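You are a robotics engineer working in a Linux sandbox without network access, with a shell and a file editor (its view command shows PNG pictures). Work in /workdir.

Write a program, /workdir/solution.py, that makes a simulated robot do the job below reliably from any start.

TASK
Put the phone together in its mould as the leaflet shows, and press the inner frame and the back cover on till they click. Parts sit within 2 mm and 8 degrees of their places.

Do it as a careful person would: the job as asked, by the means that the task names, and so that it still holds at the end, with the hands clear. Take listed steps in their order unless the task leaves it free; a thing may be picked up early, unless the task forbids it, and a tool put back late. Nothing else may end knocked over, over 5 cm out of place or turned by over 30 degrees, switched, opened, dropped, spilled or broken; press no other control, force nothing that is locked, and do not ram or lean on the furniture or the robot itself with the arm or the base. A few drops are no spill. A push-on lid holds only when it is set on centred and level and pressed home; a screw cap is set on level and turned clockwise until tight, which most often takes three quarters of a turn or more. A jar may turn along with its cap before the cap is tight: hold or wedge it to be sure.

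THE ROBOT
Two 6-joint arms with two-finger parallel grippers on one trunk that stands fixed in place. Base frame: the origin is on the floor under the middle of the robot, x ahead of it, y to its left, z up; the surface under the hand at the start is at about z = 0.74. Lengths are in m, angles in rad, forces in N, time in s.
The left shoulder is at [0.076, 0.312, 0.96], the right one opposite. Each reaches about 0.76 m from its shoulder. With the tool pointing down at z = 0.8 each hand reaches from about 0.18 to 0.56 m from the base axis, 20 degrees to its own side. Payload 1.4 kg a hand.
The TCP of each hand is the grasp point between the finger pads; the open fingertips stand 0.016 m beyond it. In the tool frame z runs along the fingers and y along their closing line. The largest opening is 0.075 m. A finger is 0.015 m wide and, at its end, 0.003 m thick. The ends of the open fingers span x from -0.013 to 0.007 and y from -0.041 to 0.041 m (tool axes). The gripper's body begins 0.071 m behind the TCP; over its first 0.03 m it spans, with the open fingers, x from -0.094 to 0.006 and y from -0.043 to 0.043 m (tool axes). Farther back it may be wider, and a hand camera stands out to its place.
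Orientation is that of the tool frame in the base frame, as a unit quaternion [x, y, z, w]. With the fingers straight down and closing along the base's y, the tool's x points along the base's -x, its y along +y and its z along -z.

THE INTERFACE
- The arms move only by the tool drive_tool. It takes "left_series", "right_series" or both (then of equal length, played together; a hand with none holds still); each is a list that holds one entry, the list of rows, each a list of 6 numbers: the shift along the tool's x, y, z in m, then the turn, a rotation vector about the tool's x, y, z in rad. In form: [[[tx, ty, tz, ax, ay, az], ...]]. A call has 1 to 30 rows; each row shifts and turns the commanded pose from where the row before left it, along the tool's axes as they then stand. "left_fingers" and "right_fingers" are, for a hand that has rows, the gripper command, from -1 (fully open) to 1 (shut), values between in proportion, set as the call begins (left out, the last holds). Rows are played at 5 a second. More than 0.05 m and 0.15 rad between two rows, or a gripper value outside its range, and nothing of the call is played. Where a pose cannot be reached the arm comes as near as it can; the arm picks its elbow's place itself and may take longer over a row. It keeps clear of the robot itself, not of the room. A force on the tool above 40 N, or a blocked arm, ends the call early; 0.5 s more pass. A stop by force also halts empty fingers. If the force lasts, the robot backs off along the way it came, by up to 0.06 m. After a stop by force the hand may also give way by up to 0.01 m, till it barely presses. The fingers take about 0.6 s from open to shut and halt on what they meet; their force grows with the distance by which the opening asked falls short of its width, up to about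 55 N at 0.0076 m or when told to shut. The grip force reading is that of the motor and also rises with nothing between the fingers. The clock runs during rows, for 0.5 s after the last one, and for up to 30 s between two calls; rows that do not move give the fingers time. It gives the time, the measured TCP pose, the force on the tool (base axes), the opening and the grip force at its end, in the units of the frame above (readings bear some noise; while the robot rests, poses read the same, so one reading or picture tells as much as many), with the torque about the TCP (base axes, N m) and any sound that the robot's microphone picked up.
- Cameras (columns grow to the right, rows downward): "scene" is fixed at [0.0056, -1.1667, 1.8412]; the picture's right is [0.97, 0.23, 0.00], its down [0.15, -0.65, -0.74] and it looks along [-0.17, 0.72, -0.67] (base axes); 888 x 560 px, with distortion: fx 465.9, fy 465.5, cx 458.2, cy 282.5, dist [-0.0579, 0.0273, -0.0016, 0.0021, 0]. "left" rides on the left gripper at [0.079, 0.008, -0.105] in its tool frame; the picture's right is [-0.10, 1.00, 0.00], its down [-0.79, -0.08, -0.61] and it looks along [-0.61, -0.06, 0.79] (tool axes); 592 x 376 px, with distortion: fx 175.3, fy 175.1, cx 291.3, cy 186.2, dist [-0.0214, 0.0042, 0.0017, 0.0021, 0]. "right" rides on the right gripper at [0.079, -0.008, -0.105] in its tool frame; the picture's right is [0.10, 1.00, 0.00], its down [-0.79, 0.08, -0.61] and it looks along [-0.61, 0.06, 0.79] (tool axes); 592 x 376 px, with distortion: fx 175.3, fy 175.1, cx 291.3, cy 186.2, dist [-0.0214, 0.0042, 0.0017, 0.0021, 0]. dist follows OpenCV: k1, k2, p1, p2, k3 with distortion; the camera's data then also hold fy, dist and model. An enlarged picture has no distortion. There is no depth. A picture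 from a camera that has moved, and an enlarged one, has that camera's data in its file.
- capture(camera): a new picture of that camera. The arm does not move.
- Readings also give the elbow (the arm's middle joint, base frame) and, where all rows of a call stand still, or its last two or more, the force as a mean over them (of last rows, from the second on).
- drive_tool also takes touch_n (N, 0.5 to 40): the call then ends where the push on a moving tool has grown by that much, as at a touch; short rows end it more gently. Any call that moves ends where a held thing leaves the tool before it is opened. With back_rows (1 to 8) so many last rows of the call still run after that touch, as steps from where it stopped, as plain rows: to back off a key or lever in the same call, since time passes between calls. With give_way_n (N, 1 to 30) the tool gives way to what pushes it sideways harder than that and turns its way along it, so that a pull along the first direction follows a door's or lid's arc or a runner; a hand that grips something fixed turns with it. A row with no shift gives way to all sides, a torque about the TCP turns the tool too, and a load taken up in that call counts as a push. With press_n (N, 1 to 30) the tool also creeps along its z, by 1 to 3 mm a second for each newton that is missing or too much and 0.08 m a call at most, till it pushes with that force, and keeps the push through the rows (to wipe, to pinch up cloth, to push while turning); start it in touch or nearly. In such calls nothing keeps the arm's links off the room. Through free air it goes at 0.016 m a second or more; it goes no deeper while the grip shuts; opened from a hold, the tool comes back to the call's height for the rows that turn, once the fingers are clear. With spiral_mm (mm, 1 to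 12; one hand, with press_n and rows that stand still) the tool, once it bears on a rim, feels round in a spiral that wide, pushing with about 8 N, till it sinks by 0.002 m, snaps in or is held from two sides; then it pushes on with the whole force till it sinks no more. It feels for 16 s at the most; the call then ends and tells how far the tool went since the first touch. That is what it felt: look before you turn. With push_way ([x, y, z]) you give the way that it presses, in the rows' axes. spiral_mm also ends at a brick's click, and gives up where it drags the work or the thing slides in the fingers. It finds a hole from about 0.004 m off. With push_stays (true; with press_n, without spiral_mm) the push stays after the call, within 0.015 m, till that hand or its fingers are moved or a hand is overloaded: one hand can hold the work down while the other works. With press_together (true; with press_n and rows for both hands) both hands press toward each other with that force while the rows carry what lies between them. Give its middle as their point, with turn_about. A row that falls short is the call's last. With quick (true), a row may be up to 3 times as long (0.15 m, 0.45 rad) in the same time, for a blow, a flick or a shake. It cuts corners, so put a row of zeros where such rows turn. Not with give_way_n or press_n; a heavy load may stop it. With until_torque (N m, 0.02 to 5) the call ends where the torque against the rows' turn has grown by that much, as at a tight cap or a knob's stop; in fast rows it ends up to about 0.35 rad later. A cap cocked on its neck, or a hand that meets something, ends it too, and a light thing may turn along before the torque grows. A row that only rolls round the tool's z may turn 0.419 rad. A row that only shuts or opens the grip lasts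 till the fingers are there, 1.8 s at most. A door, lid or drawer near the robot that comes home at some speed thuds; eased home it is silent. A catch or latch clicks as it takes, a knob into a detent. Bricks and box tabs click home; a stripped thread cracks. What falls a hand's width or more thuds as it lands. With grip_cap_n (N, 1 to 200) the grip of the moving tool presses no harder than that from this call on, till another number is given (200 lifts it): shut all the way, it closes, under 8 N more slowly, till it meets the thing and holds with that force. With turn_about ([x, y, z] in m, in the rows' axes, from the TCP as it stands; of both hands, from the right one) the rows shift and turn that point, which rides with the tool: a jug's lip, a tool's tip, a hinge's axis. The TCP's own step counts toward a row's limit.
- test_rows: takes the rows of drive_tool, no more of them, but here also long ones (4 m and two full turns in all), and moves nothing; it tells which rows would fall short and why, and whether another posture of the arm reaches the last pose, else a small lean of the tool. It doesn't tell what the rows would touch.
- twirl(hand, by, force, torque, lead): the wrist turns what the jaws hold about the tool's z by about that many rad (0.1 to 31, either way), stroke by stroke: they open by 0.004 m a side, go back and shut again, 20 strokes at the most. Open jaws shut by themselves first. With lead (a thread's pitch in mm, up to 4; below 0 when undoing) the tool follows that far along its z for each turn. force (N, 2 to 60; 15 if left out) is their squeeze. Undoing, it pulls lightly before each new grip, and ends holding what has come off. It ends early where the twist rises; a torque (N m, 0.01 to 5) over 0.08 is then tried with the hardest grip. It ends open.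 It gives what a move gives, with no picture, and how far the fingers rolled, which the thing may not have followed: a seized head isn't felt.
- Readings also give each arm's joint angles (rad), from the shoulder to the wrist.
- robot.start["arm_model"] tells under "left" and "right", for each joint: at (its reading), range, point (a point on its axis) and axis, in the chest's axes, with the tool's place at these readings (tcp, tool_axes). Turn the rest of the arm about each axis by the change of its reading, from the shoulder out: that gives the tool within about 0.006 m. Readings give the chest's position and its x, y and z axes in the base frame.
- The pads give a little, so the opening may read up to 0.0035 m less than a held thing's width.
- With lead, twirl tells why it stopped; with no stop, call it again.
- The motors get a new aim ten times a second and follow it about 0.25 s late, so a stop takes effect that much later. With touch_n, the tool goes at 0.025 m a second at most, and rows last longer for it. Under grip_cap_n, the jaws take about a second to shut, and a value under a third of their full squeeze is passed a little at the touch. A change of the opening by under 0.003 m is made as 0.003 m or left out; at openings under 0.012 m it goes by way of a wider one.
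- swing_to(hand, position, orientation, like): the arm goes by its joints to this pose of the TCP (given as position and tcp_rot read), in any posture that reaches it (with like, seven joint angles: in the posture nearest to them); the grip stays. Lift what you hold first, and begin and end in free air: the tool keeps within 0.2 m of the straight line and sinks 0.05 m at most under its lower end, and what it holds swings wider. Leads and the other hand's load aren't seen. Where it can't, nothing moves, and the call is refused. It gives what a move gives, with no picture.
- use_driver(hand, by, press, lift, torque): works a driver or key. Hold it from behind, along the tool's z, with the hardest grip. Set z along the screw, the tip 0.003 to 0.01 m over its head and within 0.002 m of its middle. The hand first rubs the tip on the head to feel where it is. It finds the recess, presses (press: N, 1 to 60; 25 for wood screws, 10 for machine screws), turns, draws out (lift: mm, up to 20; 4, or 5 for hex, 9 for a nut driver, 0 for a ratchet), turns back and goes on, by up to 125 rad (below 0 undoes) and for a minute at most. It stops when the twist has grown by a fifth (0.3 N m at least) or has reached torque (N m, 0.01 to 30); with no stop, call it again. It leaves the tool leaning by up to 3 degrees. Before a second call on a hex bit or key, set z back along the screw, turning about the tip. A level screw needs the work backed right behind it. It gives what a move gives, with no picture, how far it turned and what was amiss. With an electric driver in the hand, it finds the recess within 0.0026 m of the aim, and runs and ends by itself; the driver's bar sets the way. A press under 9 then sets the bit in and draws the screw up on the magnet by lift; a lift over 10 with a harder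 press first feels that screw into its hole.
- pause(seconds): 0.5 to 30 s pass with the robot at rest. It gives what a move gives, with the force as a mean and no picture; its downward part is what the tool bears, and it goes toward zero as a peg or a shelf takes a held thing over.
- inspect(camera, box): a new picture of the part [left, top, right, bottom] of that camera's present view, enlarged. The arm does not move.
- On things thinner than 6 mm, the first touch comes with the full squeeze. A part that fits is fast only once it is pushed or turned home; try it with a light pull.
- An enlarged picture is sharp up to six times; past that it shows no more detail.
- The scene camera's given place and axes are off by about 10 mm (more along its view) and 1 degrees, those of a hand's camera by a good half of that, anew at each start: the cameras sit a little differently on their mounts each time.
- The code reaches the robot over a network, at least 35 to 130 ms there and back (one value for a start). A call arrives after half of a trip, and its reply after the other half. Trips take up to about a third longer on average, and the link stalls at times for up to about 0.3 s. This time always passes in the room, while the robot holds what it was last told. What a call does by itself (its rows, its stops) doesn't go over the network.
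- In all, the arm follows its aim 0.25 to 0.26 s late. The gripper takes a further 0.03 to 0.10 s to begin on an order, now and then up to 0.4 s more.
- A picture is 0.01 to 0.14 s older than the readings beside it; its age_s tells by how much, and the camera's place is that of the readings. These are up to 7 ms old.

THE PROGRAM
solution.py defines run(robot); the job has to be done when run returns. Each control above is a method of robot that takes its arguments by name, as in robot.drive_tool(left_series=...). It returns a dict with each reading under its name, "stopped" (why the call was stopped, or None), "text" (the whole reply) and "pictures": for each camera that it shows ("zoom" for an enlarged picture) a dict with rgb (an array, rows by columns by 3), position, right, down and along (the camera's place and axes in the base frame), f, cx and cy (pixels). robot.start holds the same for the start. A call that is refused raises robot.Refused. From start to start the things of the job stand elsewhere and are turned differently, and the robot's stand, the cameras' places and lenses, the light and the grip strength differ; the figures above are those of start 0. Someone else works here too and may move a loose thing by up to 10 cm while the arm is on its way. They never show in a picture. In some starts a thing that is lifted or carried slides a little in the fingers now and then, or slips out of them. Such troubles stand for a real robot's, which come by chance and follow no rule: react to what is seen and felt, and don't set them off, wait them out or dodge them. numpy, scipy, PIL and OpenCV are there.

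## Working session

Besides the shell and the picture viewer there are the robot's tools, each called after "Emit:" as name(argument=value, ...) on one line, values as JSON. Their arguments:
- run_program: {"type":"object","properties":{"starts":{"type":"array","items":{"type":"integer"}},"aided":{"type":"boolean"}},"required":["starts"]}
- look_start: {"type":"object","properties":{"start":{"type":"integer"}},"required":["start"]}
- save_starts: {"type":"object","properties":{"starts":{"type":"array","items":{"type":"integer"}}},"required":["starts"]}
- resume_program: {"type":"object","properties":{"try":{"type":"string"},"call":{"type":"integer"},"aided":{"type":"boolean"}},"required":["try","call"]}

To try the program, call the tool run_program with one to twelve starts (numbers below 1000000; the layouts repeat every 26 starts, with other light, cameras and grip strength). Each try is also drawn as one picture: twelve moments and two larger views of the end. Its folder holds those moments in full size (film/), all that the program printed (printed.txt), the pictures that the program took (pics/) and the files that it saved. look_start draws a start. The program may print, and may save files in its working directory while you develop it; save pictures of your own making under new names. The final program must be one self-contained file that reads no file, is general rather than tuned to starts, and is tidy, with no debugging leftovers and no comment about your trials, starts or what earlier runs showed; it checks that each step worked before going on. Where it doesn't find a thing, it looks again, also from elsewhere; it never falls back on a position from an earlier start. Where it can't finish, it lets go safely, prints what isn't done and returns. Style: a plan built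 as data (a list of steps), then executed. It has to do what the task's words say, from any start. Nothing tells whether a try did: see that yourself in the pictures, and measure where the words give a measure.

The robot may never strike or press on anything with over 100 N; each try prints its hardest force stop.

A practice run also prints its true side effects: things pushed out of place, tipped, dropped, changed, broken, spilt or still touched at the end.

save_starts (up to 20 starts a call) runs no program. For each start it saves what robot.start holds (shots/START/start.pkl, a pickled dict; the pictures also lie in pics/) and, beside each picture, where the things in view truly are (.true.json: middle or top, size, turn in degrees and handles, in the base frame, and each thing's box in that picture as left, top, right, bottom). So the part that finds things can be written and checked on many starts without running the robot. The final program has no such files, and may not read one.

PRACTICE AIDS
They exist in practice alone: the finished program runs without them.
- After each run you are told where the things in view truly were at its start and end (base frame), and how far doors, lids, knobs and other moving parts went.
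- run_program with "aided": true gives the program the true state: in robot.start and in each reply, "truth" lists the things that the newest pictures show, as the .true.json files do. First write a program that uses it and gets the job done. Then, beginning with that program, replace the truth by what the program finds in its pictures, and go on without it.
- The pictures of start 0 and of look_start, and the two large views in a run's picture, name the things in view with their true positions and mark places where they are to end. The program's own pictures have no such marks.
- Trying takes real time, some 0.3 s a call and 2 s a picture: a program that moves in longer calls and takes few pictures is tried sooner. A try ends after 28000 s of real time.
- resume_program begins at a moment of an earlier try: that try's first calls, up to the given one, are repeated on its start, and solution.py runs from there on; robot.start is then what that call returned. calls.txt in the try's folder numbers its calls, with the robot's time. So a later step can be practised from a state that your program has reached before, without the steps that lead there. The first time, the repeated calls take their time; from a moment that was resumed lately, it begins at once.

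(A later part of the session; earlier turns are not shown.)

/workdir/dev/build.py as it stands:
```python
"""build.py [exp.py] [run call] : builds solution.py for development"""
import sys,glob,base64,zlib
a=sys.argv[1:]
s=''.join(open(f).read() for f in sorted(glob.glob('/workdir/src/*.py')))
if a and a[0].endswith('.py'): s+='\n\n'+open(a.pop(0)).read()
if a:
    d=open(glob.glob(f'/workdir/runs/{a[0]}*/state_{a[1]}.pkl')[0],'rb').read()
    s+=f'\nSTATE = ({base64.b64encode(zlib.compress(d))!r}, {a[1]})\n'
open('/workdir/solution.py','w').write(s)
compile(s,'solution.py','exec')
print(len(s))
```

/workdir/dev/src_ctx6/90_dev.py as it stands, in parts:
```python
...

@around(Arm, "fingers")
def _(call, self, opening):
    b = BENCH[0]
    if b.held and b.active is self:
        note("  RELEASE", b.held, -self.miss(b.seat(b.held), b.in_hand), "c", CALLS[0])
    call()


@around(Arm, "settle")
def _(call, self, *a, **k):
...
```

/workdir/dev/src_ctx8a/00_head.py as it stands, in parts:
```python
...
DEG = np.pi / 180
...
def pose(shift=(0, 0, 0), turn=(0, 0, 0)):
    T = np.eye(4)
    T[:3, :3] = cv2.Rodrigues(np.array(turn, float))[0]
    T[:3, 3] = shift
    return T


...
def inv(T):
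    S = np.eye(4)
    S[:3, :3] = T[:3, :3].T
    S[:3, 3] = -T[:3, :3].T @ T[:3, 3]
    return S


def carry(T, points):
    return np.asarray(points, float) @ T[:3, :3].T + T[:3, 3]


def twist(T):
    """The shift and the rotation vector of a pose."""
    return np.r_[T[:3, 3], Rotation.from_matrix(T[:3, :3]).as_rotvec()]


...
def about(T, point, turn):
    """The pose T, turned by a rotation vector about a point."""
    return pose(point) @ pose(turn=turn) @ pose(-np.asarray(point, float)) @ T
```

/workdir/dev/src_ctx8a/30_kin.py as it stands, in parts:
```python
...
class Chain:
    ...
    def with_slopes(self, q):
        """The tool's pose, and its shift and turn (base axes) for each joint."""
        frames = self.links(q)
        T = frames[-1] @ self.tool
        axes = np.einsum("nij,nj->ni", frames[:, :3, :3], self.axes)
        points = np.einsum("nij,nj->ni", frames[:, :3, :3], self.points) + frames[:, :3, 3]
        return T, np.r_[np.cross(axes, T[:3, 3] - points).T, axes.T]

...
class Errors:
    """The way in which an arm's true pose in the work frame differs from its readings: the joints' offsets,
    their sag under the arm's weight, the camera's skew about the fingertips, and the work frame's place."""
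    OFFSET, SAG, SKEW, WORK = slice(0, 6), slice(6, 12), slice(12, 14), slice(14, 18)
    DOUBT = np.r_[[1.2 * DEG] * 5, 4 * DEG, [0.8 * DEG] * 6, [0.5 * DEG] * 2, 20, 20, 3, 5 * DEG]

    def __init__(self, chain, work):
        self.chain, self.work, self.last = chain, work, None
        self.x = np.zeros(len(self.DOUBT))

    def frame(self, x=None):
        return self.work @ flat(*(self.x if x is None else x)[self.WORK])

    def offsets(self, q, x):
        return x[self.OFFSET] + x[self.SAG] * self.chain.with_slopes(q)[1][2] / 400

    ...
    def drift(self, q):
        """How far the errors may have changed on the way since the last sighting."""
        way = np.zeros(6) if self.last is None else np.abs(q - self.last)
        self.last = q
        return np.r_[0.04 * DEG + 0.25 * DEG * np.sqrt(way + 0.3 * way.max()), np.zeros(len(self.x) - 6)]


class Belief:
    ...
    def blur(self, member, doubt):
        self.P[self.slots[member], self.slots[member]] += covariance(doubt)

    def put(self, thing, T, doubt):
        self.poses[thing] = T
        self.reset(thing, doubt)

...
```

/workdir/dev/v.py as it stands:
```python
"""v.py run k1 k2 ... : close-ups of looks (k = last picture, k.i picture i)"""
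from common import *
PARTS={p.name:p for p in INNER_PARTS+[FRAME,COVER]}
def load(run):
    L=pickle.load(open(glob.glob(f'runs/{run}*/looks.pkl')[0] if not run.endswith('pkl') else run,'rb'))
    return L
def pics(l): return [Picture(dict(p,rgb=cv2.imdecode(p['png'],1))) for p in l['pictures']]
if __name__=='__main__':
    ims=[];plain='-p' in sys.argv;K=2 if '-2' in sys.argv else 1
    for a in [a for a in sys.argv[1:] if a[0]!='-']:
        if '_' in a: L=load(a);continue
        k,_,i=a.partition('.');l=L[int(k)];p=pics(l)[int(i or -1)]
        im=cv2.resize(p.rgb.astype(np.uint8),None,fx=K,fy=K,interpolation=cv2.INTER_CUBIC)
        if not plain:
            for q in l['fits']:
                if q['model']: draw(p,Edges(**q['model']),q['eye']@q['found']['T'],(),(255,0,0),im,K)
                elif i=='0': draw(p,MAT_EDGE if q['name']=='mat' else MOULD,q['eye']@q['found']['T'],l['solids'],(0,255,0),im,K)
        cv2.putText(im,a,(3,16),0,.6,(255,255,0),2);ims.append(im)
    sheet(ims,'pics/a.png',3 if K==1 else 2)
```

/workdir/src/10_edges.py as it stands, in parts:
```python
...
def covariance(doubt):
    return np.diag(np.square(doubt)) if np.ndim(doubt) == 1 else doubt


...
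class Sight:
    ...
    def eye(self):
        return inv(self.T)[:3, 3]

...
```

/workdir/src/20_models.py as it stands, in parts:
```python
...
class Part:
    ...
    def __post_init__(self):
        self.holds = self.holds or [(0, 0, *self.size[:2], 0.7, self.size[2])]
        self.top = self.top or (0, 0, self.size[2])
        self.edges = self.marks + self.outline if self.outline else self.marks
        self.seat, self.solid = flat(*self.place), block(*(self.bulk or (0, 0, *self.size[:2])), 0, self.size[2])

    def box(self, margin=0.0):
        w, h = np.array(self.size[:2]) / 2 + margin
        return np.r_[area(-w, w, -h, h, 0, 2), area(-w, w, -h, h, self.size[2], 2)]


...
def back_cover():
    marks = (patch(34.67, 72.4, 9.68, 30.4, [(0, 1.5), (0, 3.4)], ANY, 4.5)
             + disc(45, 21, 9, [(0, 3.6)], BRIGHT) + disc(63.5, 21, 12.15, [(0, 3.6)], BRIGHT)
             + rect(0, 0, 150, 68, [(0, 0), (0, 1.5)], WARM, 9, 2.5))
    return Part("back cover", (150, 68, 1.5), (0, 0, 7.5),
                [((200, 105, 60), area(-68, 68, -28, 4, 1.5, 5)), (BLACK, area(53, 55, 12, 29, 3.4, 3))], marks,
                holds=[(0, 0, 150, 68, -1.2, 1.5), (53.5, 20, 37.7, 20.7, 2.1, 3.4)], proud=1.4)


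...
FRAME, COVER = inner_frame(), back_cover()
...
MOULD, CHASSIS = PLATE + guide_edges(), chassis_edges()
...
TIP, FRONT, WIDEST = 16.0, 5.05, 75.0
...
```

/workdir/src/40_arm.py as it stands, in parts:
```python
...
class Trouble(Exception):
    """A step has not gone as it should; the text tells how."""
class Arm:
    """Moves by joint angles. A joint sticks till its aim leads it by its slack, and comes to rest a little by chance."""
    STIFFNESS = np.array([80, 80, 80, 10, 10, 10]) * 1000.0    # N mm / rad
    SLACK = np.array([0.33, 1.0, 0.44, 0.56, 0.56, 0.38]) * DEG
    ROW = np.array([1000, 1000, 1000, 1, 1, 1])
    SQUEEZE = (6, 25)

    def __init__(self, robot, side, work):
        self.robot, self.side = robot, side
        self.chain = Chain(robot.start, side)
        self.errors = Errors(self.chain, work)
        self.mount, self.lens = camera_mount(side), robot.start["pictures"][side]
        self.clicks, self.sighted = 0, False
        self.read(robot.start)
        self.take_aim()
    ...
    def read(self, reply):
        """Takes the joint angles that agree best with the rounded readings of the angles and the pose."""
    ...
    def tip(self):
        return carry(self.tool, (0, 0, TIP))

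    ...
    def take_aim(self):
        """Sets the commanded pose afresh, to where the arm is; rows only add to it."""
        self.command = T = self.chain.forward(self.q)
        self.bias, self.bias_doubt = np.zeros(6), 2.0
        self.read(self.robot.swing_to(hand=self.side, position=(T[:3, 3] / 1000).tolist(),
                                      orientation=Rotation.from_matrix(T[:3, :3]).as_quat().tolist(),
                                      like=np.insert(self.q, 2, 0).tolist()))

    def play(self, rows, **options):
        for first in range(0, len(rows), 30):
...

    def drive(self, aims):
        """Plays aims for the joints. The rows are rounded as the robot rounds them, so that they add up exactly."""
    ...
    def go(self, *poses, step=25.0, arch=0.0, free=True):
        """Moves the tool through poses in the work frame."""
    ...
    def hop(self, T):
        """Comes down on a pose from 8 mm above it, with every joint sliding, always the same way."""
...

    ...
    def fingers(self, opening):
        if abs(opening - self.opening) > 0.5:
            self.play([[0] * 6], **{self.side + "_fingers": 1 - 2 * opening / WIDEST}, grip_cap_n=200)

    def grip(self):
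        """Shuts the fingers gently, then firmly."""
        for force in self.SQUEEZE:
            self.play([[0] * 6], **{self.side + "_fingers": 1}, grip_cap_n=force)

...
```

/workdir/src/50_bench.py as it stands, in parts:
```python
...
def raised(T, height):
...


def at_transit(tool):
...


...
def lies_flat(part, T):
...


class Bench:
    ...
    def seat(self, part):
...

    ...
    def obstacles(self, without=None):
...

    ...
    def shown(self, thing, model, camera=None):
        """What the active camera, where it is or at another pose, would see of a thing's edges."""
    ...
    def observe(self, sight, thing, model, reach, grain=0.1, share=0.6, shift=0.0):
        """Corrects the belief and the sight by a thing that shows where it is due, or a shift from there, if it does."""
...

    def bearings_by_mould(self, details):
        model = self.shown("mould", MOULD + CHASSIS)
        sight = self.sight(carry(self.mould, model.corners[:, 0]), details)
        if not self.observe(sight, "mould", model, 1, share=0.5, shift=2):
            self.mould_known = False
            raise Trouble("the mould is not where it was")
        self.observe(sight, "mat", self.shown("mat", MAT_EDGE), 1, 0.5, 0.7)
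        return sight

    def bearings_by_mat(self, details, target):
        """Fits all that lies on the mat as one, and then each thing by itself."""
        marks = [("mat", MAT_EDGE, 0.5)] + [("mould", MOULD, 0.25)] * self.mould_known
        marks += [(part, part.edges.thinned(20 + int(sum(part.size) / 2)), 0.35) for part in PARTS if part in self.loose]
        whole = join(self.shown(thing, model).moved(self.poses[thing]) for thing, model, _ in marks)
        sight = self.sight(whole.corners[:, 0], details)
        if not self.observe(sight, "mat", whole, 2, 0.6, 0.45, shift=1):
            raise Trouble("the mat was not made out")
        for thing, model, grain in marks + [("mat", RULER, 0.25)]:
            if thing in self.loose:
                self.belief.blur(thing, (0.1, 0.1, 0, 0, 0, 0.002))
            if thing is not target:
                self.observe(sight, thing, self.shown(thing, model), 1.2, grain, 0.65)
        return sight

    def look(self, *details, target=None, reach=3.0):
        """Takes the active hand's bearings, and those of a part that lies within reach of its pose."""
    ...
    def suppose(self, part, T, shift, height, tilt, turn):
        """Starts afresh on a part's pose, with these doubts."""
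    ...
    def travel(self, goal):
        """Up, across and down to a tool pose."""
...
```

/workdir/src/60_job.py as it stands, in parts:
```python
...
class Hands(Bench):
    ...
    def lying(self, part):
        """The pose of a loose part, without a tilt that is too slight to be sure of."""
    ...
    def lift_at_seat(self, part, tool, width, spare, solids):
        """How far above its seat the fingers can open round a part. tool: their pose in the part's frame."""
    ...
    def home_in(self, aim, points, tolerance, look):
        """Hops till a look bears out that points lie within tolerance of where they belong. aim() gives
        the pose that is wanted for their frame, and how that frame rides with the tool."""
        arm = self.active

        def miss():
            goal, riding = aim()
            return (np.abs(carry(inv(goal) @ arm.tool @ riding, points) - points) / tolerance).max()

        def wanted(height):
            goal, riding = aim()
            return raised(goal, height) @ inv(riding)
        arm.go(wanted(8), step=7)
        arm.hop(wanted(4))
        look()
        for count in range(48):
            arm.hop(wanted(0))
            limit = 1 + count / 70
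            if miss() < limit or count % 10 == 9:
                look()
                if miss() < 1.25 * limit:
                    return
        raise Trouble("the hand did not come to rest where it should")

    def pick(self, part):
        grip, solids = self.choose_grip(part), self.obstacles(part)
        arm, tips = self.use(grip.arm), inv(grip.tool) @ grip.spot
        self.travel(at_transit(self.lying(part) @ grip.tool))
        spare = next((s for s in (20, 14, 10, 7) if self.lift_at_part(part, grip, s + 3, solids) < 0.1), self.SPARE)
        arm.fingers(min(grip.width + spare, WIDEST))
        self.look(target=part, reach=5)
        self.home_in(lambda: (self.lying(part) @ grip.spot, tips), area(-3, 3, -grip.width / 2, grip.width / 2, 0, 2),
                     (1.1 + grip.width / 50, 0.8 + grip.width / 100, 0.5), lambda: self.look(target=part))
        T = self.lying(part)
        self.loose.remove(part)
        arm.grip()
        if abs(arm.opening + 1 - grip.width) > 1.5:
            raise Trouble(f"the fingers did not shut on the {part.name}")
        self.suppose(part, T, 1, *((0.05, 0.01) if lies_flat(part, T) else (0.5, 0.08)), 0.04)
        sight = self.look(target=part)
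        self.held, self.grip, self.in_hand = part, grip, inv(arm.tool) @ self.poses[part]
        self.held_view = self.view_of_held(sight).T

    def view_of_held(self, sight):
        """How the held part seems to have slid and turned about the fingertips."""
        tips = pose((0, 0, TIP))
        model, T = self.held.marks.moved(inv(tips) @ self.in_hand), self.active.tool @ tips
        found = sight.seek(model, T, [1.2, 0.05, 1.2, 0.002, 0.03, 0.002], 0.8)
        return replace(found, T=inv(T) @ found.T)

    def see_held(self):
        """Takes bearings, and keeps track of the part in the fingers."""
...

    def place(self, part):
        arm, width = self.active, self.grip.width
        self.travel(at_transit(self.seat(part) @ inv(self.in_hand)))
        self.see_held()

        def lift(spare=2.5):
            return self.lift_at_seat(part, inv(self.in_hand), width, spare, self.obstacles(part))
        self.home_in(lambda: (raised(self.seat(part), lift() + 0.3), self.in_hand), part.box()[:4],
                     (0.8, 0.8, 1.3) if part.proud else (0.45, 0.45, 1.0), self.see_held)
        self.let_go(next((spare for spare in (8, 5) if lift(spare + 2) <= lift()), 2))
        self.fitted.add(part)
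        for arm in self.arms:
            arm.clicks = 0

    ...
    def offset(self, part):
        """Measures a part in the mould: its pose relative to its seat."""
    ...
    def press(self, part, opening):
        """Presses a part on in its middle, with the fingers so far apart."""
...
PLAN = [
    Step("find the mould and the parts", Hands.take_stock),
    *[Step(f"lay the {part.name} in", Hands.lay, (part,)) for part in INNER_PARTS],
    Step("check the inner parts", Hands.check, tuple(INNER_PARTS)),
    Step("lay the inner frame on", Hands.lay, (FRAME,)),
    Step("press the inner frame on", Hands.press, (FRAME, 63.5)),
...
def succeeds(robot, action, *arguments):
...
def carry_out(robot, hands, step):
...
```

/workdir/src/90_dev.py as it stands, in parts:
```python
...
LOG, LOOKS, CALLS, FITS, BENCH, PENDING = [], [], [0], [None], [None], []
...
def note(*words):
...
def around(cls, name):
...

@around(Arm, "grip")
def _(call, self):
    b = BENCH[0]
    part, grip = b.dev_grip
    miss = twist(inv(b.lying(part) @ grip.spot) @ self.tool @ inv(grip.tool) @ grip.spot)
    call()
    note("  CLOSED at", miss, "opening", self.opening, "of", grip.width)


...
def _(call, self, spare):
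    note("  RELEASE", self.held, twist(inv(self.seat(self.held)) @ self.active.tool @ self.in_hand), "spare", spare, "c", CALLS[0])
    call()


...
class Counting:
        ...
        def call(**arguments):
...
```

```bash
cd /workdir && cp -r src dev/src_ctx9 && python3 - <<'E'
import re
def sub(f,a,b):
    s=open(f).read();assert s.count(a)==1,(f,a,s.count(a));open(f,'w').write(s.replace(a,b))
sub('src/20_models.py','(53.5, 20, 37.7, 20.7, 2.1, 3.4)','(53.5, 20, 36, 20.7, 2.1, 3.4)')
sub('src/20_models.py','''        self.edges = self.marks + self.outline if self.outline else self.marks
''','''        self.edges, self.small = self.marks + self.outline if self.outline else self.marks, max(self.size) < 20
''')
sub('src/30_kin.py','np.r_[0.04 * DEG + 0.25 * DEG * np.sqrt(way + 0.3 * way.max()), np.zeros(len(self.x) - 6)]','np.r_[self.BACKLASH + 0.25 * DEG * np.sqrt(way + 0.3 * way.max()), np.zeros(len(self.x) - 6)]')
sub('src/30_kin.py','''20, 20, 3, 5 * DEG]
''','''20, 20, 3, 5 * DEG]
    BACKLASH = np.array([0.1, 0.05, 0.05, 0.05, 0.05, 0.05]) * DEG
''')
sub('src/40_arm.py','''    SQUEEZE = (6, 25)
''','')
sub('src/40_arm.py','''        if abs(opening - self.opening) > 0.5:
            self.play([[0] * 6], **{self.side + "_fingers": 1 - 2 * opening / WIDEST}, grip_cap_n=200)

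    def grip(self):
        """Shuts the fingers gently, then firmly."""
        for force in self.SQUEEZE:
''','''        """Sets the opening. The cap on the grip stays while they open, so that a part gets no last hard squeeze."""
        if abs(opening - self.opening) > 0.5:
            cap = {"grip_cap_n": 200} if opening < self.opening else {}
            self.play([[0] * 6], **{self.side + "_fingers": 1 - 2 * opening / WIDEST}, **cap)

    def grip(self, forces):
        """Shuts the fingers with one force after the other."""
        for force in forces:
''')
sub('src/50_bench.py','''    def bearings_by_mould(self, details):
        model = self.shown("mould", MOULD + CHASSIS)
        sight = self.sight(carry(self.mould, model.corners[:, 0]), details)
        if not self.observe(sight, "mould", model, 1, share=0.5, shift=2):
''','''    def orient(self, sight, thing, model, reach, grain, shift):
        """Observes a thing that gives the hand its bearings, with more and more doubt in the arm's readings."""
        for more, share in ((0, 0.62), (2, 0.55), (6, 0.45)):
            self.belief.blur(self.active, np.r_[more * Errors.BACKLASH, np.zeros(len(Errors.DOUBT) - 6)])
            if self.observe(sight, thing, model, reach, grain, share, shift):
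                return True
        return False

    def bearings_by_mould(self, details):
        model = self.shown("mould", MOULD + CHASSIS)
        sight = self.sight(carry(self.mould, model.corners[:, 0]), details)
        if not self.orient(sight, "mould", model, 1, 0.1, 2):
''')
sub('src/50_bench.py','''        if not self.observe(sight, "mat", whole, 2, 0.6, 0.45, shift=1):''','''        if not self.orient(sight, "mat", whole, 2, 0.6, 1):''')
sub('src/60_job.py','''        arm.go(wanted(8), step=7)
        arm.hop(wanted(4))
''','''        arm.go(wanted(8), step=7)
        arm.take_aim()
        arm.hop(wanted(4))
''')
sub('src/60_job.py','''        T = self.lying(part)
        self.loose.remove(part)
        arm.grip()
        if abs(arm.opening + 1 - grip.width) > 1.5:
            raise Trouble(f"the fingers did not shut on the {part.name}")
        self.suppose(part, T, 1, *((0.05, 0.01) if lies_flat(part, T) else (0.5, 0.08)), 0.04)
        sight = self.look(target=part)
''','''        T, before = self.lying(part), arm.tip
        self.loose.remove(part)
        arm.grip((6,) if part.small else (6, 25))
        if abs(arm.opening + 1 - grip.width) > 1.5:
            raise Trouble(f"the fingers did not shut on the {part.name}")
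        self.suppose_gripped(part, T, grip, arm.tip - before)
        sight = self.look(target=part)
''')
sub('src/60_job.py','''    def view_of_held(self, sight):''','''    def suppose_gripped(self, part, T, grip, move):
        """Where a part is once the jaws have shut. They centre it and may flick it up and tilt it, but they hardly
        shift it along their pads. It may or may not have gone along with a move that the hand made meanwhile."""
        span = min(part.size[:2])
        rise, tilt = min(8 / span, 0.7), min(1 / span, 0.08) if lies_flat(part, T) else 0.08
        axes = np.kron(np.eye(2), grip.spot[:3, :3])
        doubt = axes @ covariance([0.25, 1, 1.7 * rise, tilt, tilt, 0.03 if part.symmetry else 0]) @ axes.T
        along, middle = np.r_[move @ T[:3, :3] / 2, 0, 0, 0], np.eye(6)
        middle[0, 4], middle[1, 3] = -part.size[2] / 2, part.size[2] / 2
        self.belief.put(part, pose(move / 2 + (0, 0, rise)) @ T, middle @ doubt @ middle.T + np.outer(along, along))

    def view_of_held(self, sight):''')
sub('src/60_job.py','''    def place(self, part):
        arm, width = self.active, self.grip.width
        self.travel(at_transit(self.seat(part) @ inv(self.in_hand)))
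        self.see_held()

        def lift(spare=2.5):
            return self.lift_at_seat(part, inv(self.in_hand), width, spare, self.obstacles(part))
        self.home_in(lambda: (raised(self.seat(part), lift() + 0.3), self.in_hand), part.box()[:4],
''','''    def righted(self):
        """The held part's pose in the tool's frame. A small one counts as untilted, as it rights itself when let go."""
        tilt = twist(self.grip.tool @ self.in_hand)[3:] * (1, 1, 0)
        return self.in_hand @ about(np.eye(4), (0, 0, self.held.size[2] / 2), -tilt.clip(-0.15, 0.15) * self.held.small)

    def place(self, part):
        width = self.grip.width
        self.travel(at_transit(self.seat(part) @ inv(self.righted())))
        self.see_held()

        def lift(spare=2.5):
            return self.lift_at_seat(part, inv(self.righted()), width, spare, self.obstacles(part))
        self.home_in(lambda: (raised(self.seat(part), lift() + 0.3), self.righted()), part.box()[:4],
''')
sub('src/90_dev.py','''@around(Arm, "grip")
def _(call, self):''','''@around(Arm, "fingers")
def _(call, self, opening):
    call()
    if abs(self.opening - opening) > 1:
        note("  FINGERS", opening, "got", self.opening, "c", CALLS[0])


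@around(Arm, "grip")
def _(call, self, forces):''')
sub('src/90_dev.py','''    call()
    note("  CLOSED at", miss, "opening", self.opening, "of", grip.width)''','''    before = self.tip
    call()
    note("  CLOSED at", miss, "opening", self.opening, "of", grip.width, "kick", (self.tip - before).round(1))''')
sub('src/90_dev.py','''inv(self.seat(self.held)) @ self.active.tool @ self.in_hand), "spare", spare, "c", CALLS[0])
    call()''','''inv(self.seat(self.held)) @ self.active.tool @ self.righted()), "spare", spare, "c", CALLS[0])
    before = self.active.tip
    call()
    LOG[-1] += ""
    note("     kick", (self.active.tip - before).round(1))''')
E
grep -n "def put" -A4 src/30_kin.py; grep STATE runs/029_start119/log.txt | tr '\n' ';'; grep -n "EXPERIMENT" -A8 exp/rest.py | head -30
```

```text
117:    def put(self, thing, T, doubt):
118-        self.poses[thing] = T
119-        self.reset(thing, doubt)
120-
121-    def expect(self, arm, thing):
STATE logic board 35;STATE charging board 99;STATE large camera 138;STATE small camera 208;STATE earpiece 262;STATE selfie camera 315;STATE motor 411;STATE loudspeaker 469;STATE battery 506;STATE check 585;STATE inner frame 591;STATE inner frame 600;STATE press inner frame 650;STATE back cover 663;STATE back cover 680;STATE back cover 710;STATE back cover 738;STATE back cover 759;STATE back cover 797;STATE back cover 828;STATE back cover 849;STATE back cover 877;1:def EXPERIMENT(self):
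2-    part = all_parts()["small camera"]
3-    grip = self.choose_grip(part)
4-    arm = self.use(grip.arm)
5-    T = raised(self.lying(part) @ grip.tool, 16)
6-    self.travel(at_transit(T))
7-    arm.fingers(25)
8-    Z = [0] * 6
9-    def do(name, rows, **k):
```

```bash
cd /workdir && cat > exp/cont.py <<'E'
def EXPERIMENT(hands):
    left = list(PLAN[1:])
    done = [i for i, s in enumerate(left) if s.action.__name__ == "lay" and s.arguments[0] in hands.fitted]
    left = left[max(done) + 1:] if done else left
    while left and carry_out(hands.robot, hands, left[0]):
        left.pop(0)
    succeeds(hands.robot, hands.park)
    print("left", [s.text for s in left])
E
python3 dev/build.py exp/cont.py 029_start119 663
```

```text
213010
```

Emit:
resume_program(try="029_start119", call=663, aided=true)

```text
start 119: the program ran to its end; ended at 1338 s after 103 calls; force stops 0; side effects: none; picture: runs/036_start119/film.png
truly, at the start (base frame, m): green logic board middle [0.438, -0.115, 0.752], turned -87.0 degrees; yellow charging board middle [0.438, 0.175, 0.752], turned -94.0 degrees; large rear camera middle [0.498, -0.105, 0.753], turned -84.0 degrees; small rear camera middle [0.498, -0.165, 0.753], turned -92.0 degrees; earpiece middle [0.413, -0.17, 0.752], turned -94.0 degrees; loudspeaker middle [0.438, 0.235, 0.752], turned -84.0 degrees; slim battery middle [0.601, 0.035, 0.752], turned -87.0 degrees; dark blue inner frame middle [0.598, 0.183, 0.752], turned -90.0 degrees; orange back cover middle [0.598, -0.113, 0.752], turned -90.0 degrees; stripped phone chassis middle [0.493, 0.035, 0.755], turned -90.0 degrees; aluminium phone mould middle [0.493, 0.035, 0.753], turned -90.0 degrees; blue parts mat middle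 [0.513, 0.035, 0.745], turned -90.0 degrees
truly, at the end (base frame, m): green logic board middle [0.483, -0.01, 0.757], turned -90.0 degrees; yellow charging board middle [0.51, 0.094, 0.758], turned -90.0 degrees; large rear camera middle [0.515, -0.028, 0.758], turned -90.0 degrees; small rear camera middle [0.515, -0.01, 0.758], turned -90.0 degrees; earpiece middle [0.473, -0.033, 0.757], turned -90.0 degrees; loudspeaker middle [0.472, 0.094, 0.757], turned -90.0 degrees; slim battery middle [0.494, 0.043, 0.758], turned -90.0 degrees; dark blue inner frame middle [0.494, 0.035, 0.761], turned -90.0 degrees; orange back cover middle [0.494, 0.035, 0.764], turned -90.0 degrees
Trouble: the right arm was stopped: stopped in row 4 (right hand): the held thing left the tool; the commanded pose is now the measured one
left []
```

```bash
cd /workdir; cut -c1-230 runs/036_start119/log.txt; grep -B12 "STATE back cover 663" runs/029_start119/log.txt | cut -c1-200
```

```text
STATE press inner frame 663
STATE back cover 663
PICK back cover right spot [53.50 20.00 2.10 0.00 0.00 90.00] roll/pitch [ -0. -27.] elbows (0.92 1.20) cost 16.62 cpu 9.35 c 663
  L0r t1176 c669 tip [202.5 109.8  22.5] d [0.1 1.9 2.8] all 0.88/252 mat 1.00/149 bac 0.84/216 [147.97 84.90 -3.20 0.00 0.00 -0.28] 
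  AIM right c 670
  L1r t1181 c674 tip [200.3 107.6   4.1] d [-0.4 -0.   0.5] all 0.77/170 mat 1.00/91 !bac 0.72/182 [147.93 85.21 -3.34 0.00 0.01 -0.35] bac 0.73/185 [147.86 85.17 -3.20 0.00 0.00 -0.35] 
  L2r t1188 c678 tip [201.8 108.1   1.8] d [-0.2 -0.1  0.2] all 0.81/175 mat 1.00/91 !bac 0.72/182 [147.86 85.13 -3.34 -0.05 0.04 -0.39] bac 0.71/179 [147.77 85.04 -3.20 0.00 0.00 -0.45] 
  HOPS 3 first [-0.8 -0.6 -1.6] rms [0.4 0.8 0.5] bias [-0.1 -0.  -0.  -0.1 -0.2 -0.1]
  CLOSED at [-0.11 -0.37 0.59 -0.01 0.06 0.12] opening 34.80 of 36 kick [-0.6  0.8  1.1]
  L3r t1192 c682 tip [201.4 109.2   2.6] d [ 0.1  0.2 -0.3] all 0.64/92 mat 0.66/94 bac 0.89/214 [147.84 84.84 -3.10 -1.00 -0.46 -0.36] 
     held 0.90/217 34.80 [0.13 0.01 -0.20 0.02 0.13 0.01] to seat [148.24 103.49 -10.60 -1.01 -0.46 -0.66]
  IN HAND [1.00 0.07 1.25 0.49 -1.15 0.09]
  AIM right c 683
TROUBLE the right arm was stopped: stopped in row 4 (right hand): the held thing left the tool; the commanded pose is now the measured one c 684
  RELEASE back cover [148.74 104.81 -7.49 -0.71 -0.29 -0.78] spare 4.00 c 684
     kick [-0.6 -0.1  0. ]
STATE back cover 687
  L4r t1203 c694 tip [194.3 -51.  150.5] d [ 0.   0.6 -1.1] all 0.97/697 mat 1.00/427 mou 0.92/268 rul 1.00/88 
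cand back cover ((0.90 147.03 85.70 -3.93 0.32) (0.45 1.18 16.62 -27.84 -179.77) (0.25 171.46 152.76 -5.93 -90.07))
  L5r t1210 c697 tip [189.3 -47.   33.4] d [-0.8  0.8  0.3] all 0.83/431 mat 0.79/276 mou 0.92/160 rul 0.91/68 bac 0.92/192 [146.79 87.85 -3.88 -0.77 0.17 0.83] 
  L6r t1213 c700 tip [122.2 -47.5  32.6] d [ 1.  -0.2 -0.9] all 0.84/471 mat 0.84/291 mou 0.84/178 rul 0.85/63 bac 0.87/191 [146.94 86.82 -3.42 -0.86 -0.08 0.16] 
PICK back cover right spot [53.50 20.00 2.10 0.00 0.00 90.00] roll/pitch [ -0. -27.] elbows (0.89 1.20) cost 16.44 cpu 9.16 c 700
  L7r t1227 c704 tip [199.7 114.   26.3] d [-1.5  1.4  2.8] all 0.74/170 !mat 0.50/72 bac 0.99/253 [146.93 86.52 -3.20 0.00 0.00 0.50] 
  AIM right c 705
  L8r t1233 c709 tip [201.5 109.3   4.1] d [ 0.1 -0.4 -0.6] all 0.81/179 mat 0.88/80 bac 0.79/198 [146.91 86.48 -3.20 0.00 0.00 0.50] 
  L9r t1248 c716 tip [200.6 110.    1.6] d [0.8 0.1 0.2] all 0.84/183 mat 0.91/83 bac 0.78/196 [146.87 86.49 -3.20 0.00 0.00 0.49] 
  HOPS 6 first [ 1.1 -0.9 -0.4] rms [1.1 1.3 0.7] bias [-0.   0.1  0.1 -0.3 -0.1 -0.1]
  CLOSED at [-0.61 -0.44 0.36 0.21 -0.00 0.01] opening 35.00 of 36 kick [-1.3  0.5  0.3]
  L10r t1251 c720 tip [199.6 110.5   1.2] d [ 0.3  0.1 -0.7] !all 0.55/81 all 0.58/84 !mat 0.60/87 bac 0.94/222 [146.08 86.89 -2.72 -0.42 1.06 -0.35] 
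     held 0.93/223 35.00 [0.04 -0.00 -0.07 0.01 0.04 0.00] to seat [146.42 105.38 -10.22 -0.41 1.07 -0.62]
  IN HAND [0.34 0.11 0.62 -0.52 -0.52 0.83]
  L11r t1258 c724 tip [54.3  3.9 17.8] d [ 0.7 -1.7 -1.2] mou 0.92/186 !mat 0.00/0 
     held 0.95/226 35.00 [0.01 0.00 0.04 -0.03 -0.08 0.01] to seat [1.06 -1.32 5.06 -0.33 -0.35 0.15]
  AIM right c 725
  L12r t1263 c729 tip [54.2  2.8 15.3] d [-0.1  0.4 -0.9] mou 0.68/166 mat 0.94/130 
     held 0.98/235 35.00 [0.02 0.00 0.03 -0.03 -0.03 0.01] to seat [0.83 -2.30 2.77 -0.65 -0.31 0.05]
  L13r t1281 c737 tip [54.   5.4 14.9] d [-0.1 -0.1 -0.5] mou 0.85/205 mat 0.94/131 
     held 0.94/224 35.00 [-0.26 0.01 0.52 -0.05 0.75 0.17] to seat [0.59 0.40 2.26 0.13 -0.10 0.03]
  HOPS 7 first [ 1.  -2.6 -2.8] rms [0.9 0.5 1.4] bias [-0.  -0.  -0.2 -0.   0.   0. ]
  RELEASE back cover [0.59 0.40 2.26 0.13 -0.10 0.03] spare 8 c 737
     kick [-0.4 -0.2 -0.2]
  L14r t1286 c742 tip [53.9  5.2 18.9] d [0.1 0.1 0.2] mou 0.85/214 mat 0.94/129 bac 0.97/237 [0.68 -18.44 8.65 -0.54 0.09 0.07] 
  L15r t1289 c745 tip [-15.7   7.2  21.2] d [ 0.7 -0.  -0.7] mou 0.91/236 mat 0.98/161 bac 0.88/225 [0.66 -18.42 8.65 -0.55 0.08 0.05] 
  OFFSET back cover [0.52 0.76 1.15 -0.55 0.08 -0.21] sd z 0.08 c 745
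STATE press back cover 745
  L16l t1305 c750 tip [ -7.9 -18.4  19.3] d [-1.4  0.7 -0.3] mou 0.95/241 mat 1.00/113 
  AIM left c 751
  L17l t1310 c754 tip [ -5.1 -19.7  15.9] d [-0.1  0.5 -0.1] mou 0.96/239 mat 1.00/112 
  L18l t1319 c758 tip [ -4.2 -20.4  11.1] d [ 1.  -1.  -0.2] mou 0.95/235 mat 1.00/110 
  HOPS 4 first [-0.1 -0.8  0.1] rms [0.8 0.7 1. ] bias [-0.   0.1 -0.5  0.2 -0.1 -0. ]
  HEARD snap c 762
  HEARD pop, pop c 763
  PUSH clicks 1 calls 4 tip [ -2.7 -20.6  10.9]
END calls 766 cpu 33.40
  HOPS 3 first [0.9 1.  1.3] rms [0.9 0.2 0.7] bias [-0.  -0.1 -0.3  0.4 -0.2 -0.1]
  RELEASE inner frame [-0.42 -0.31 4.37 -0.15 0.21 -0.04] spare 8 c 643
  L118l t1127 c647 tip [-45.5 -19.1  20.3] d [ 0.1 -0.3  0.2] mou 0.91/162 mat 1.00/81 inn 1.00/108 [0.95 -19.77 5.97 -0.33 0.13 0.27] 
  L119l t1130 c650 tip [-13.1  41.2  22.8] d [-2.3  0.8 -0.4] mou 0.95/231 mat 0.80/65 inn 1.00/115 [0.97 -19.84 5.70 -0.34 0.35 0.25] 
  OFFSET inner frame [0.58 -0.39 1.70 -0.34 0.35 -0.07] sd z 0.19 c 650
STATE press inner frame 650
  L120l t1135 c653 tip [ -6.1 -19.4  19.4] d [ 0.2 -0.2 -0.2] mou 0.95/222 mat 1.00/114 
  L121l t1139 c656 tip [ -2.3 -18.3  15.1] d [ 0.6  0.1 -0.1] mou 0.96/219 mat 1.00/110 
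  L122l t1142 c658 tip [ -4.6 -20.   11.7] d [ 0.9 -0.3  0.5] mou 0.96/218 mat 1.00/110 
  HOPS 2 first [1.8 1.1 0.1] rms [0.8 0.2 0.1] bias [ 0.1  0.1 -0.5  0.5 -0.3 -0.2]
  HEARD snap c 661
  PUSH clicks 1 calls 3 tip [ -3.  -21.3   9.5]
STATE back cover 663
```

View /workdir/runs/036_start119/film.png

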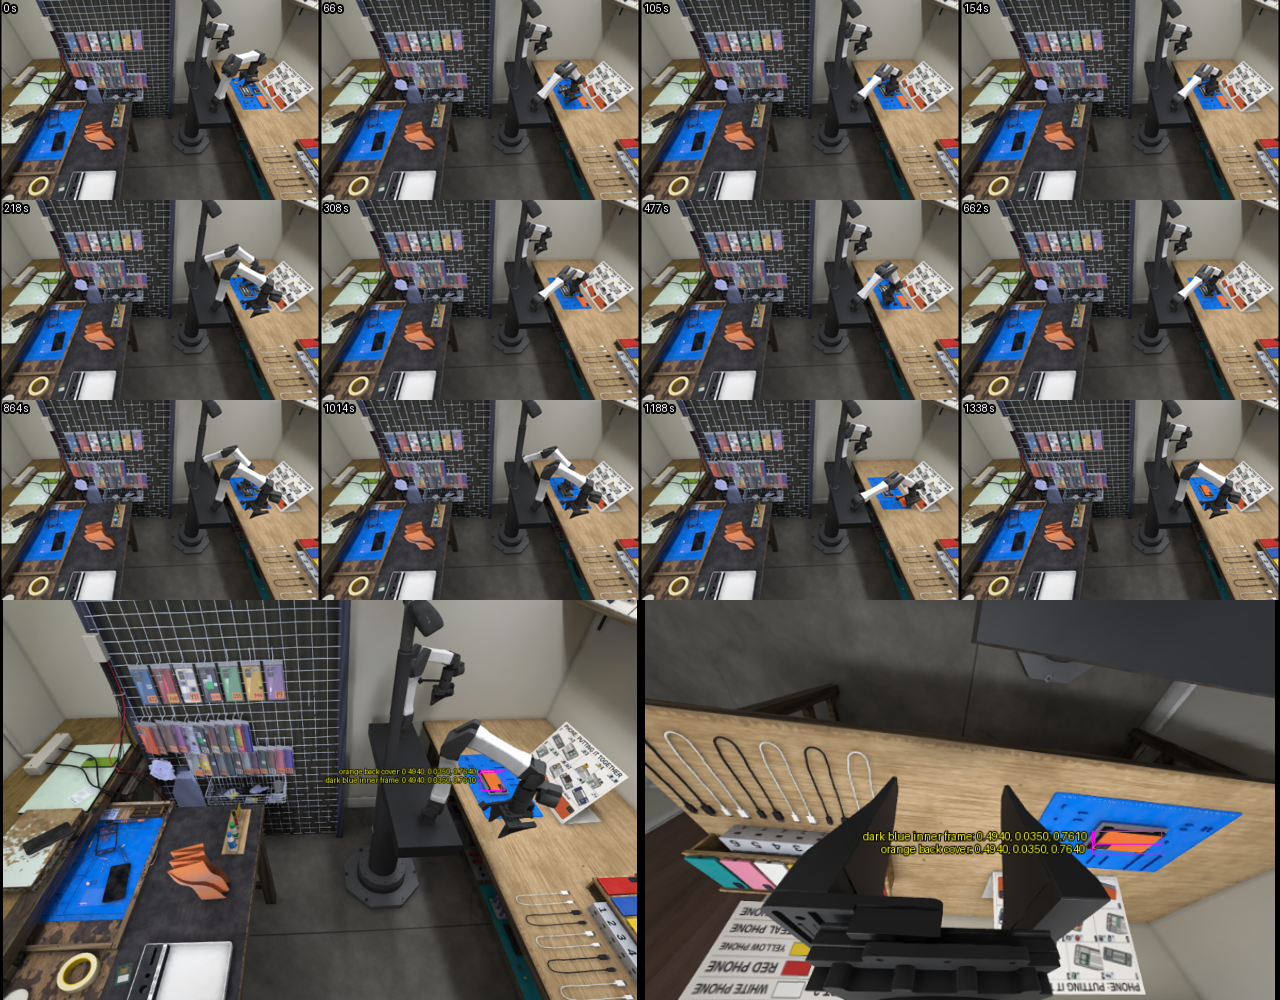

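```bash
cd /workdir && grep -h HEARD runs/*/log.txt | sed 's/ c [0-9]*//' | sort | uniq -c; grep -l "pop" runs/*/log.txt runs/*/printed.txt runs/*/calls.txt 2>/dev/null; ls runs/036_start119; tail -12 runs/036_start119/calls.txt | cut -c1-600; cat runs/036_start119/printed.txt | cut -c1-300
```

```text
      1   HEARD pop, pop
     17   HEARD snap
runs/036_start119/log.txt
calls.txt
film
film.png
hops.pkl
log.txt
looks.pkl
pics
printed.txt
solution.py
state_663.pkl
state_687.pkl
state_745.pkl
755 1313.1 s drive_tool
756 1315.8 s drive_tool
757 1318.6 s drive_tool
758 1318.7 s inspect
759 1320.5 s drive_tool
760 1322.3 s drive_tool
761 1324.0 s drive_tool
762 1325.8 s drive_tool
763 1327.5 s drive_tool
764 1329.7 s drive_tool
765 1331.8 s drive_tool
766 1337.6 s drive_tool
Trouble: the right arm was stopped: stopped in row 4 (right hand): the held thing left the tool; the commanded pose is now the measured one
left []
```

```bash
cd /workdir && for f in runs/02[79]*/log.txt; do echo $f; grep -E "OFFSET (inner|back)|PUSH clicks [1-9]|STATE press|PUSH clicks 0 calls 6" $f | cut -c1-110; done; ls runs/036_start119/film runs/036_start119/pics | tail -40 | tr '\n' ' '
```

```text
runs/027_start5/log.txt
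  OFFSET inner frame [-0.22 -0.47 1.45 -0.23 -0.04 -0.05] sd z 0.32 c 621
STATE press inner frame 621
  PUSH clicks 1 calls 4 tip [ -4.7 -20.6   8.6]
  OFFSET back cover [-0.09 0.70 1.65 0.52 0.67 -0.07] sd z 0.10 c 686
  OFFSET back cover [-0.37 -0.25 1.26 0.38 0.06 -0.97] sd z 0.09 c 707
  OFFSET back cover [-0.47 -0.32 1.32 0.17 0.07 -0.31] sd z 0.09 c 727
STATE press back cover 727
  PUSH clicks 1 calls 3 tip [ -4.9 -19.3  10.1]
runs/029_start104/log.txt
  OFFSET inner frame [0.28 -0.27 1.62 -0.43 0.38 -0.06] sd z 0.19 c 681
STATE press inner frame 681
  PUSH clicks 0 calls 6 tip [ -4.6 -19.4   9.8]
STATE press inner frame 698
  PUSH clicks 1 calls 4 tip [ -5.2 -20.9   8.1]
  OFFSET back cover [-0.76 -0.23 1.13 0.01 0.07 0.05] sd z 0.08 c 798
STATE press back cover 798
  PUSH clicks 1 calls 3 tip [ -5.4 -21.1   9.9]
runs/029_start107/log.txt
  OFFSET inner frame [-0.42 0.14 1.28 -0.19 -0.27 -0.00] sd z 0.20 c 664
STATE press inner frame 664
  PUSH clicks 1 calls 4 tip [  5.7 -19.2   8.7]
  OFFSET back cover [0.36 0.16 0.85 0.73 -0.24 0.17] sd z 0.13 c 726
STATE press back cover 726
  PUSH clicks 1 calls 3 tip [  5.6 -20.8   9.5]
runs/029_start108/log.txt
  OFFSET inner frame [-0.05 -0.22 1.31 -0.05 -0.19 -0.09] sd z 0.27 c 518
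STATE press inner frame 518
  PUSH clicks 1 calls 3 tip [ -4.2 -19.8   8.5]
  OFFSET back cover [-0.24 0.08 1.31 0.28 0.12 -0.06] sd z 0.10 c 570
STATE press back cover 570
  PUSH clicks 1 calls 3 tip [ -4.6 -20.   10.3]
runs/029_start113/log.txt
  OFFSET inner frame [0.60 -0.39 2.26 -0.14 -0.01 -0.05] sd z 0.35 c 778
STATE press inner frame 778
  PUSH clicks 1 calls 3 tip [ -5.3 -22.8   9.9]
runs/029_start116/log.txt
  OFFSET inner frame [-0.42 0.17 1.32 -0.06 -0.17 0.01] sd z 0.17 c 556
STATE press inner frame 556
  PUSH clicks 1 calls 3 tip [  4.  -20.6   8.3]
  OFFSET back cover [0.49 0.38 0.95 0.53 -0.10 0.12] sd z 0.10 c 603
STATE press back cover 603
  PUSH clicks 1 calls 3 tip [  6.  -20.6   9.9]
runs/029_start119/log.txt
  OFFSET inner frame [0.58 -0.39 1.70 -0.34 0.35 -0.07] sd z 0.19 c 650
STATE press inner frame 650
  PUSH clicks 1 calls 3 tip [ -3.  -21.3   9.5]
runs/029_start122/log.txt
  OFFSET inner frame [0.33 -0.46 1.35 -0.10 0.09 0.02] sd z 0.19 c 974
STATE press inner frame 974
  PUSH clicks 0 calls 6 tip [ -5.  -17.8   5.4]
STATE press inner frame 991
  PUSH clicks 1 calls 3 tip [ -3.7 -21.4   8.3]
runs/029_start124/log.txt
  OFFSET inner frame [-0.06 -0.35 0.89 -0.49 0.20 0.04] sd z 0.20 c 725
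STATE press inner frame 725
  PUSH clicks 1 calls 3 tip [  7.2 -21.    9.3]
760_zoom.json 760_zoom.png 764_zoom.json 764_zoom.png 765_zoom.json 765_zoom.png 771_zoom.json 771_zoom.png 772_zoom.json 772_zoom.png 776_zoom.json 776_zoom.png 777_zoom.json 777_zoom.png 780_zoom.json 780_zoom.png 781_zoom.json 781_zoom.png 785_zoom.json 785_zoom.png 786_zoom.json 786_zoom.png 793_zoom.json 793_zoom.png 794_zoom.json 794_zoom.png 798_zoom.json 798_zoom.png 799_zoom.json 799_zoom.png 801_zoom.json 801_zoom.png 802_zoom.json 802_zoom.png 807_zoom.json 807_zoom.png 811_zoom.json 811_zoom.png 816_zoom.json 816_zoom.png 
```

```bash
cd /workdir && cat > exp/pop.py <<'E'
def push(self, point, forces):
    start, clicks, frame = self.q, self.clicks, self.errors.frame()
    T, slopes = self.chain.with_slopes(start + self.errors.offsets(start, self.errors.x))
    lever, last = carry(frame, point) - T[:3, 3], start
    read = self.read
    def logged(reply):
        read(reply)
        note("   c", CALLS[0], "tip", self.tip.round(1), "F", (np.array(reply[self.side + "_force"]) @ frame[:3, :3]).round(1), reply.get("heard"))
    self.read = logged
    for force in np.array(forces) @ frame[:3, :3].T:
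        aim = start + slopes.T @ np.r_[force, np.cross(lever, force)] / self.STIFFNESS
        self.drive(np.r_[np.linspace(last, aim, 5)[1:], [aim, aim]] + self.bias)
        last = aim
        if self.clicks > clicks:
            break
    self.read(self.robot.pause(seconds=3))
    BENCH[0].look()
    for q in np.linspace(last, start, 7)[1:]:
        self.drive(np.array([q, q]) + self.bias)
    self.read = read
Arm.push = push


def EXPERIMENT(hands):
    hands.press(COVER, 0)
    hands.offset(COVER)
    for arm in hands.arms:
        arm.clicks = 0
    hands.press(COVER, 0)
    hands.offset(COVER)
    succeeds(hands.robot, hands.park)
E
python3 dev/build.py exp/pop.py 036_start119 745; python3 dev/v.py 029_start119 104.1 104.2 104.3 118 119 036_start119 14 15 17 18 -p; grep -B3 "STATE inner frame 591" runs/029_start119/log.txt | cut -c1-150; grep OFFSET runs/029_start119/log.txt
```

```text
220363
  OFFSET battery [0.09 -0.41 0.13 -0.07 -0.07 0.10] sd z 0.21 c 585
STATE check 585
  L107l t1017 c591 tip [-39.9 -87.6  64.2] d [ 1.1 -0.6  1.2] all 0.61/447 mat 0.97/243 !mou 0.30/90 +-rul 0.92/67 
STATE inner frame 591
  OFFSET logic board [0.01 0.25 -0.09 0.13 -0.21 0.15] sd z 0.12 c 99
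  OFFSET charging board [-0.11 0.22 0.00 1.48 2.41 1.86] sd z 0.27 c 138
  OFFSET large camera [0.10 -0.77 0.07 -0.26 0.56 -0.14] sd z 0.43 c 208
  OFFSET small camera [-0.33 0.15 0.11 1.03 0.37 0.01] sd z 0.31 c 262
  OFFSET earpiece [0.02 -0.05 -0.03 -0.31 1.03 0.43] sd z 0.19 c 315
  OFFSET selfie camera [0.96 2.10 1.82 -3.56 3.34 4.75] sd z 0.21 c 389
  OFFSET selfie camera [0.43 0.31 0.43 0.80 0.59 -0.21] sd z 0.20 c 411
  OFFSET motor [0.36 0.24 -0.43 0.37 0.09 0.08] sd z 0.19 c 469
  OFFSET loudspeaker [0.07 -0.39 0.54 0.60 0.32 0.41] sd z 0.20 c 506
  OFFSET battery [-0.45 -3.91 1.42 -1.98 -0.18 -1.61] sd z 0.16 c 561
  OFFSET battery [0.09 -0.41 0.13 -0.07 -0.07 0.10] sd z 0.21 c 585
  OFFSET inner frame [0.58 -0.39 1.70 -0.34 0.35 -0.07] sd z 0.19 c 650Traceback (most recent call last):
  File "/workdir/dev/v.py", line 12, in <module>
    k,_,i=a.partition('.');l=L[int(k)];p=pics(l)[int(i or -1)]
                                         ~~~~~~~^^^^^^^^^^^^^^
IndexError: list index out of range
```

Emit:
resume_program(try="036_start119", call=745, aided=true)

```text
start 119: the program ran to its end; ended at 1385 s after 55 calls; force stops 0; side effects: ph cover is still touched; picture: runs/037_start119/film.png
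truly, at the start (base frame, m): green logic board middle [0.438, -0.115, 0.752], turned -87.0 degrees; yellow charging board middle [0.438, 0.175, 0.752], turned -94.0 degrees; large rear camera middle [0.498, -0.105, 0.753], turned -84.0 degrees; small rear camera middle [0.498, -0.165, 0.753], turned -92.0 degrees; earpiece middle [0.413, -0.17, 0.752], turned -94.0 degrees; loudspeaker middle [0.438, 0.235, 0.752], turned -84.0 degrees; slim battery middle [0.601, 0.035, 0.752], turned -87.0 degrees; dark blue inner frame middle [0.598, 0.183, 0.752], turned -90.0 degrees; orange back cover middle [0.598, -0.113, 0.752], turned -90.0 degrees; stripped phone chassis middle [0.493, 0.035, 0.755], turned -90.0 degrees; aluminium phone mould middle [0.493, 0.035, 0.753], turned -90.0 degrees; blue parts mat middle [0.513, 0.035, 0.745], turned -90.0 degrees
truly, at the end (base frame, m): yellow charging board middle [0.509, 0.094, 0.758], turned -90.0 degrees; large rear camera middle [0.514, -0.029, 0.758], turned -90.0 degrees; small rear camera middle [0.514, -0.011, 0.758], turned -90.0 degrees; loudspeaker middle [0.472, 0.094, 0.758], turned -90.0 degrees; slim battery middle [0.493, 0.042, 0.758], turned -90.0 degrees; dark blue inner frame middle [0.493, 0.035, 0.761], turned -90.0 degrees; orange back cover middle [0.494, 0.034, 0.764], turned -89.0 degrees; stripped phone chassis middle [0.493, 0.035, 0.755], turned -90.0 degrees; aluminium phone mould middle [0.494, 0.035, 0.753], turned -90.0 degrees; blue parts mat middle [0.513, 0.035, 0.745], turned -90.0 degrees; phone leaflet middle [0.789, -0.044, 0.873], turned -88.0 degrees
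s stopped: {reply['stopped']}")
<run_path>.Trouble: the left arm was stopped: stopped in row 6 (left hand): the arm was blocked (hand on something outside); the commanded pose is now the measured one
```

```bash
cd /workdir; cut -c1-200 runs/037_start119/log.txt | grep -v "^  File\|^    [a-z~]"; python3 dev/v.py 029_start119 107 107.2 107.1 118 119 036_start119 14 15 17 18 -p
```

```text
STATE press back cover 745
  L0l t1304 c750 tip [ -7.8 -19.1  19.6] d [-1.3  0.7 -0.3] mou 0.96/243 mat 1.00/112 
  AIM left c 751
  L1l t1310 c754 tip [ -6.5 -21.4  13.6] d [ 1.1 -0.7 -0.2] mou 0.96/240 mat 1.00/113 
  L2l t1318 c758 tip [ -5.2 -19.2  12. ] d [-0.2 -0.   0.1] mou 0.95/236 mat 1.00/111 
  HOPS 4 first [-2.7 -1.4 -2.1] rms [1.  0.3 1.3] bias [ 0.   0.1 -0.3  0.1 -0.1  0.1]
   c 760 tip [ -5.8 -21.    6.2] F [ 0.4  0.2 14.7] None
   c 761 tip [ -6.5 -24.1   2.8] F [-1.3  1.2 21.5] None
  HEARD snap c 762
   c 762 tip [ -7.7 -24.9   0.2] F [ 0.3  2.1 26.9] snap
   c 763 tip [ -7.7 -24.9   0.2] F [ 1.8  2.  27. ] None
  L3l t1329 c764 tip [ -4.5 -18.8  10.1] d [ 3.2  6.1 10. ] mou 0.95/232 mat 0.97/122 
   c 765 tip [ -3.9 -17.8  12.4] F [ 1.   1.1 22.7] None
   c 766 tip [ -3.  -15.3  14.9] F [ 2.   3.9 20.1] None
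   c 767 tip [ -3.2 -15.   16.4] F [-0.7 -4.9 13.1] None
   c 768 tip [ -2.5 -13.4  17.8] F [3.2 7.1 9.9] None
   c 769 tip [ -1.2 -13.4  19. ] F [1.  2.3 5.2] None
  HEARD pop, pop c 770
   c 770 tip [ -0.1 -12.5  21.7] F [3.  4.7 0.2] pop, pop
  L4l t1336 c773 tip [ -3.1 -16.2  11.3] d [-4.3 -5.4 -9.9] mou 0.95/218 mat 1.00/93 bac 0.86/221 [0.40 -19.90 8.79 0.06 0.17 0.38] 
  L5l t1343 c778 tip [-35.4  44.4  11.4] d [ 2.4 -0.7  0.4] mou 0.91/155 mat 1.00/56 bac 1.00/181 [0.45 -20.18 8.79 0.64 0.13 0.42] 
  OFFSET back cover [0.05 -0.80 1.29 0.64 0.13 0.02] sd z 0.11 c 778
STATE press back cover 778
  L6l t1350 c782 tip [ -8.1 -18.3  18.3] d [-1.4  1.  -0.4] mou 0.96/242 mat 1.00/112 
  AIM left c 783
  L7l t1355 c786 tip [ -4.3 -20.2  16.5] d [0.5 0.3 0.4] mou 0.96/239 mat 1.00/113 
  L8l t1375 c794 tip [ -5.5 -20.4  11.3] d [-0.  -0.1 -0.4] mou 0.96/238 mat 1.00/111 
  HOPS 8 first [-0.2 -1.   0.2] rms [0.9 1.  0.9] bias [-0.1  0.1 -0.2 -0.  -0.2 -0.1]
   c 796 tip [ -7.2 -19.8   6.9] F [ 3.1  3.9 14.6] None
   c 797 tip [ -7.8 -23.    3.5] F [ 0.7  0.9 22. ] None
   c 798 tip [ -8.3 -23.8   1.2] F [ 1.8  2.4 27.5] None
   c 799 tip [ -2.1 -19.5  10. ] F [ 0.2 -0.3  2.9] None
  AIM left c 799
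   c 800 tip [ -1.6 -18.4  11. ] F [-1.5 -3.2  1.2] None
TROUBLE the left arm was stopped: stopped in row 6 (left hand): the arm was blocked (hand on something outside); the commanded pose is now the measured one c 800
Traceback (most recent call last):
<run_path>.Trouble: the left arm was stopped: stopped in row 6 (left hand): the arm was blocked (hand on something outside); the commanded pose is now the measured one

END calls 800 cpu 4.06
```

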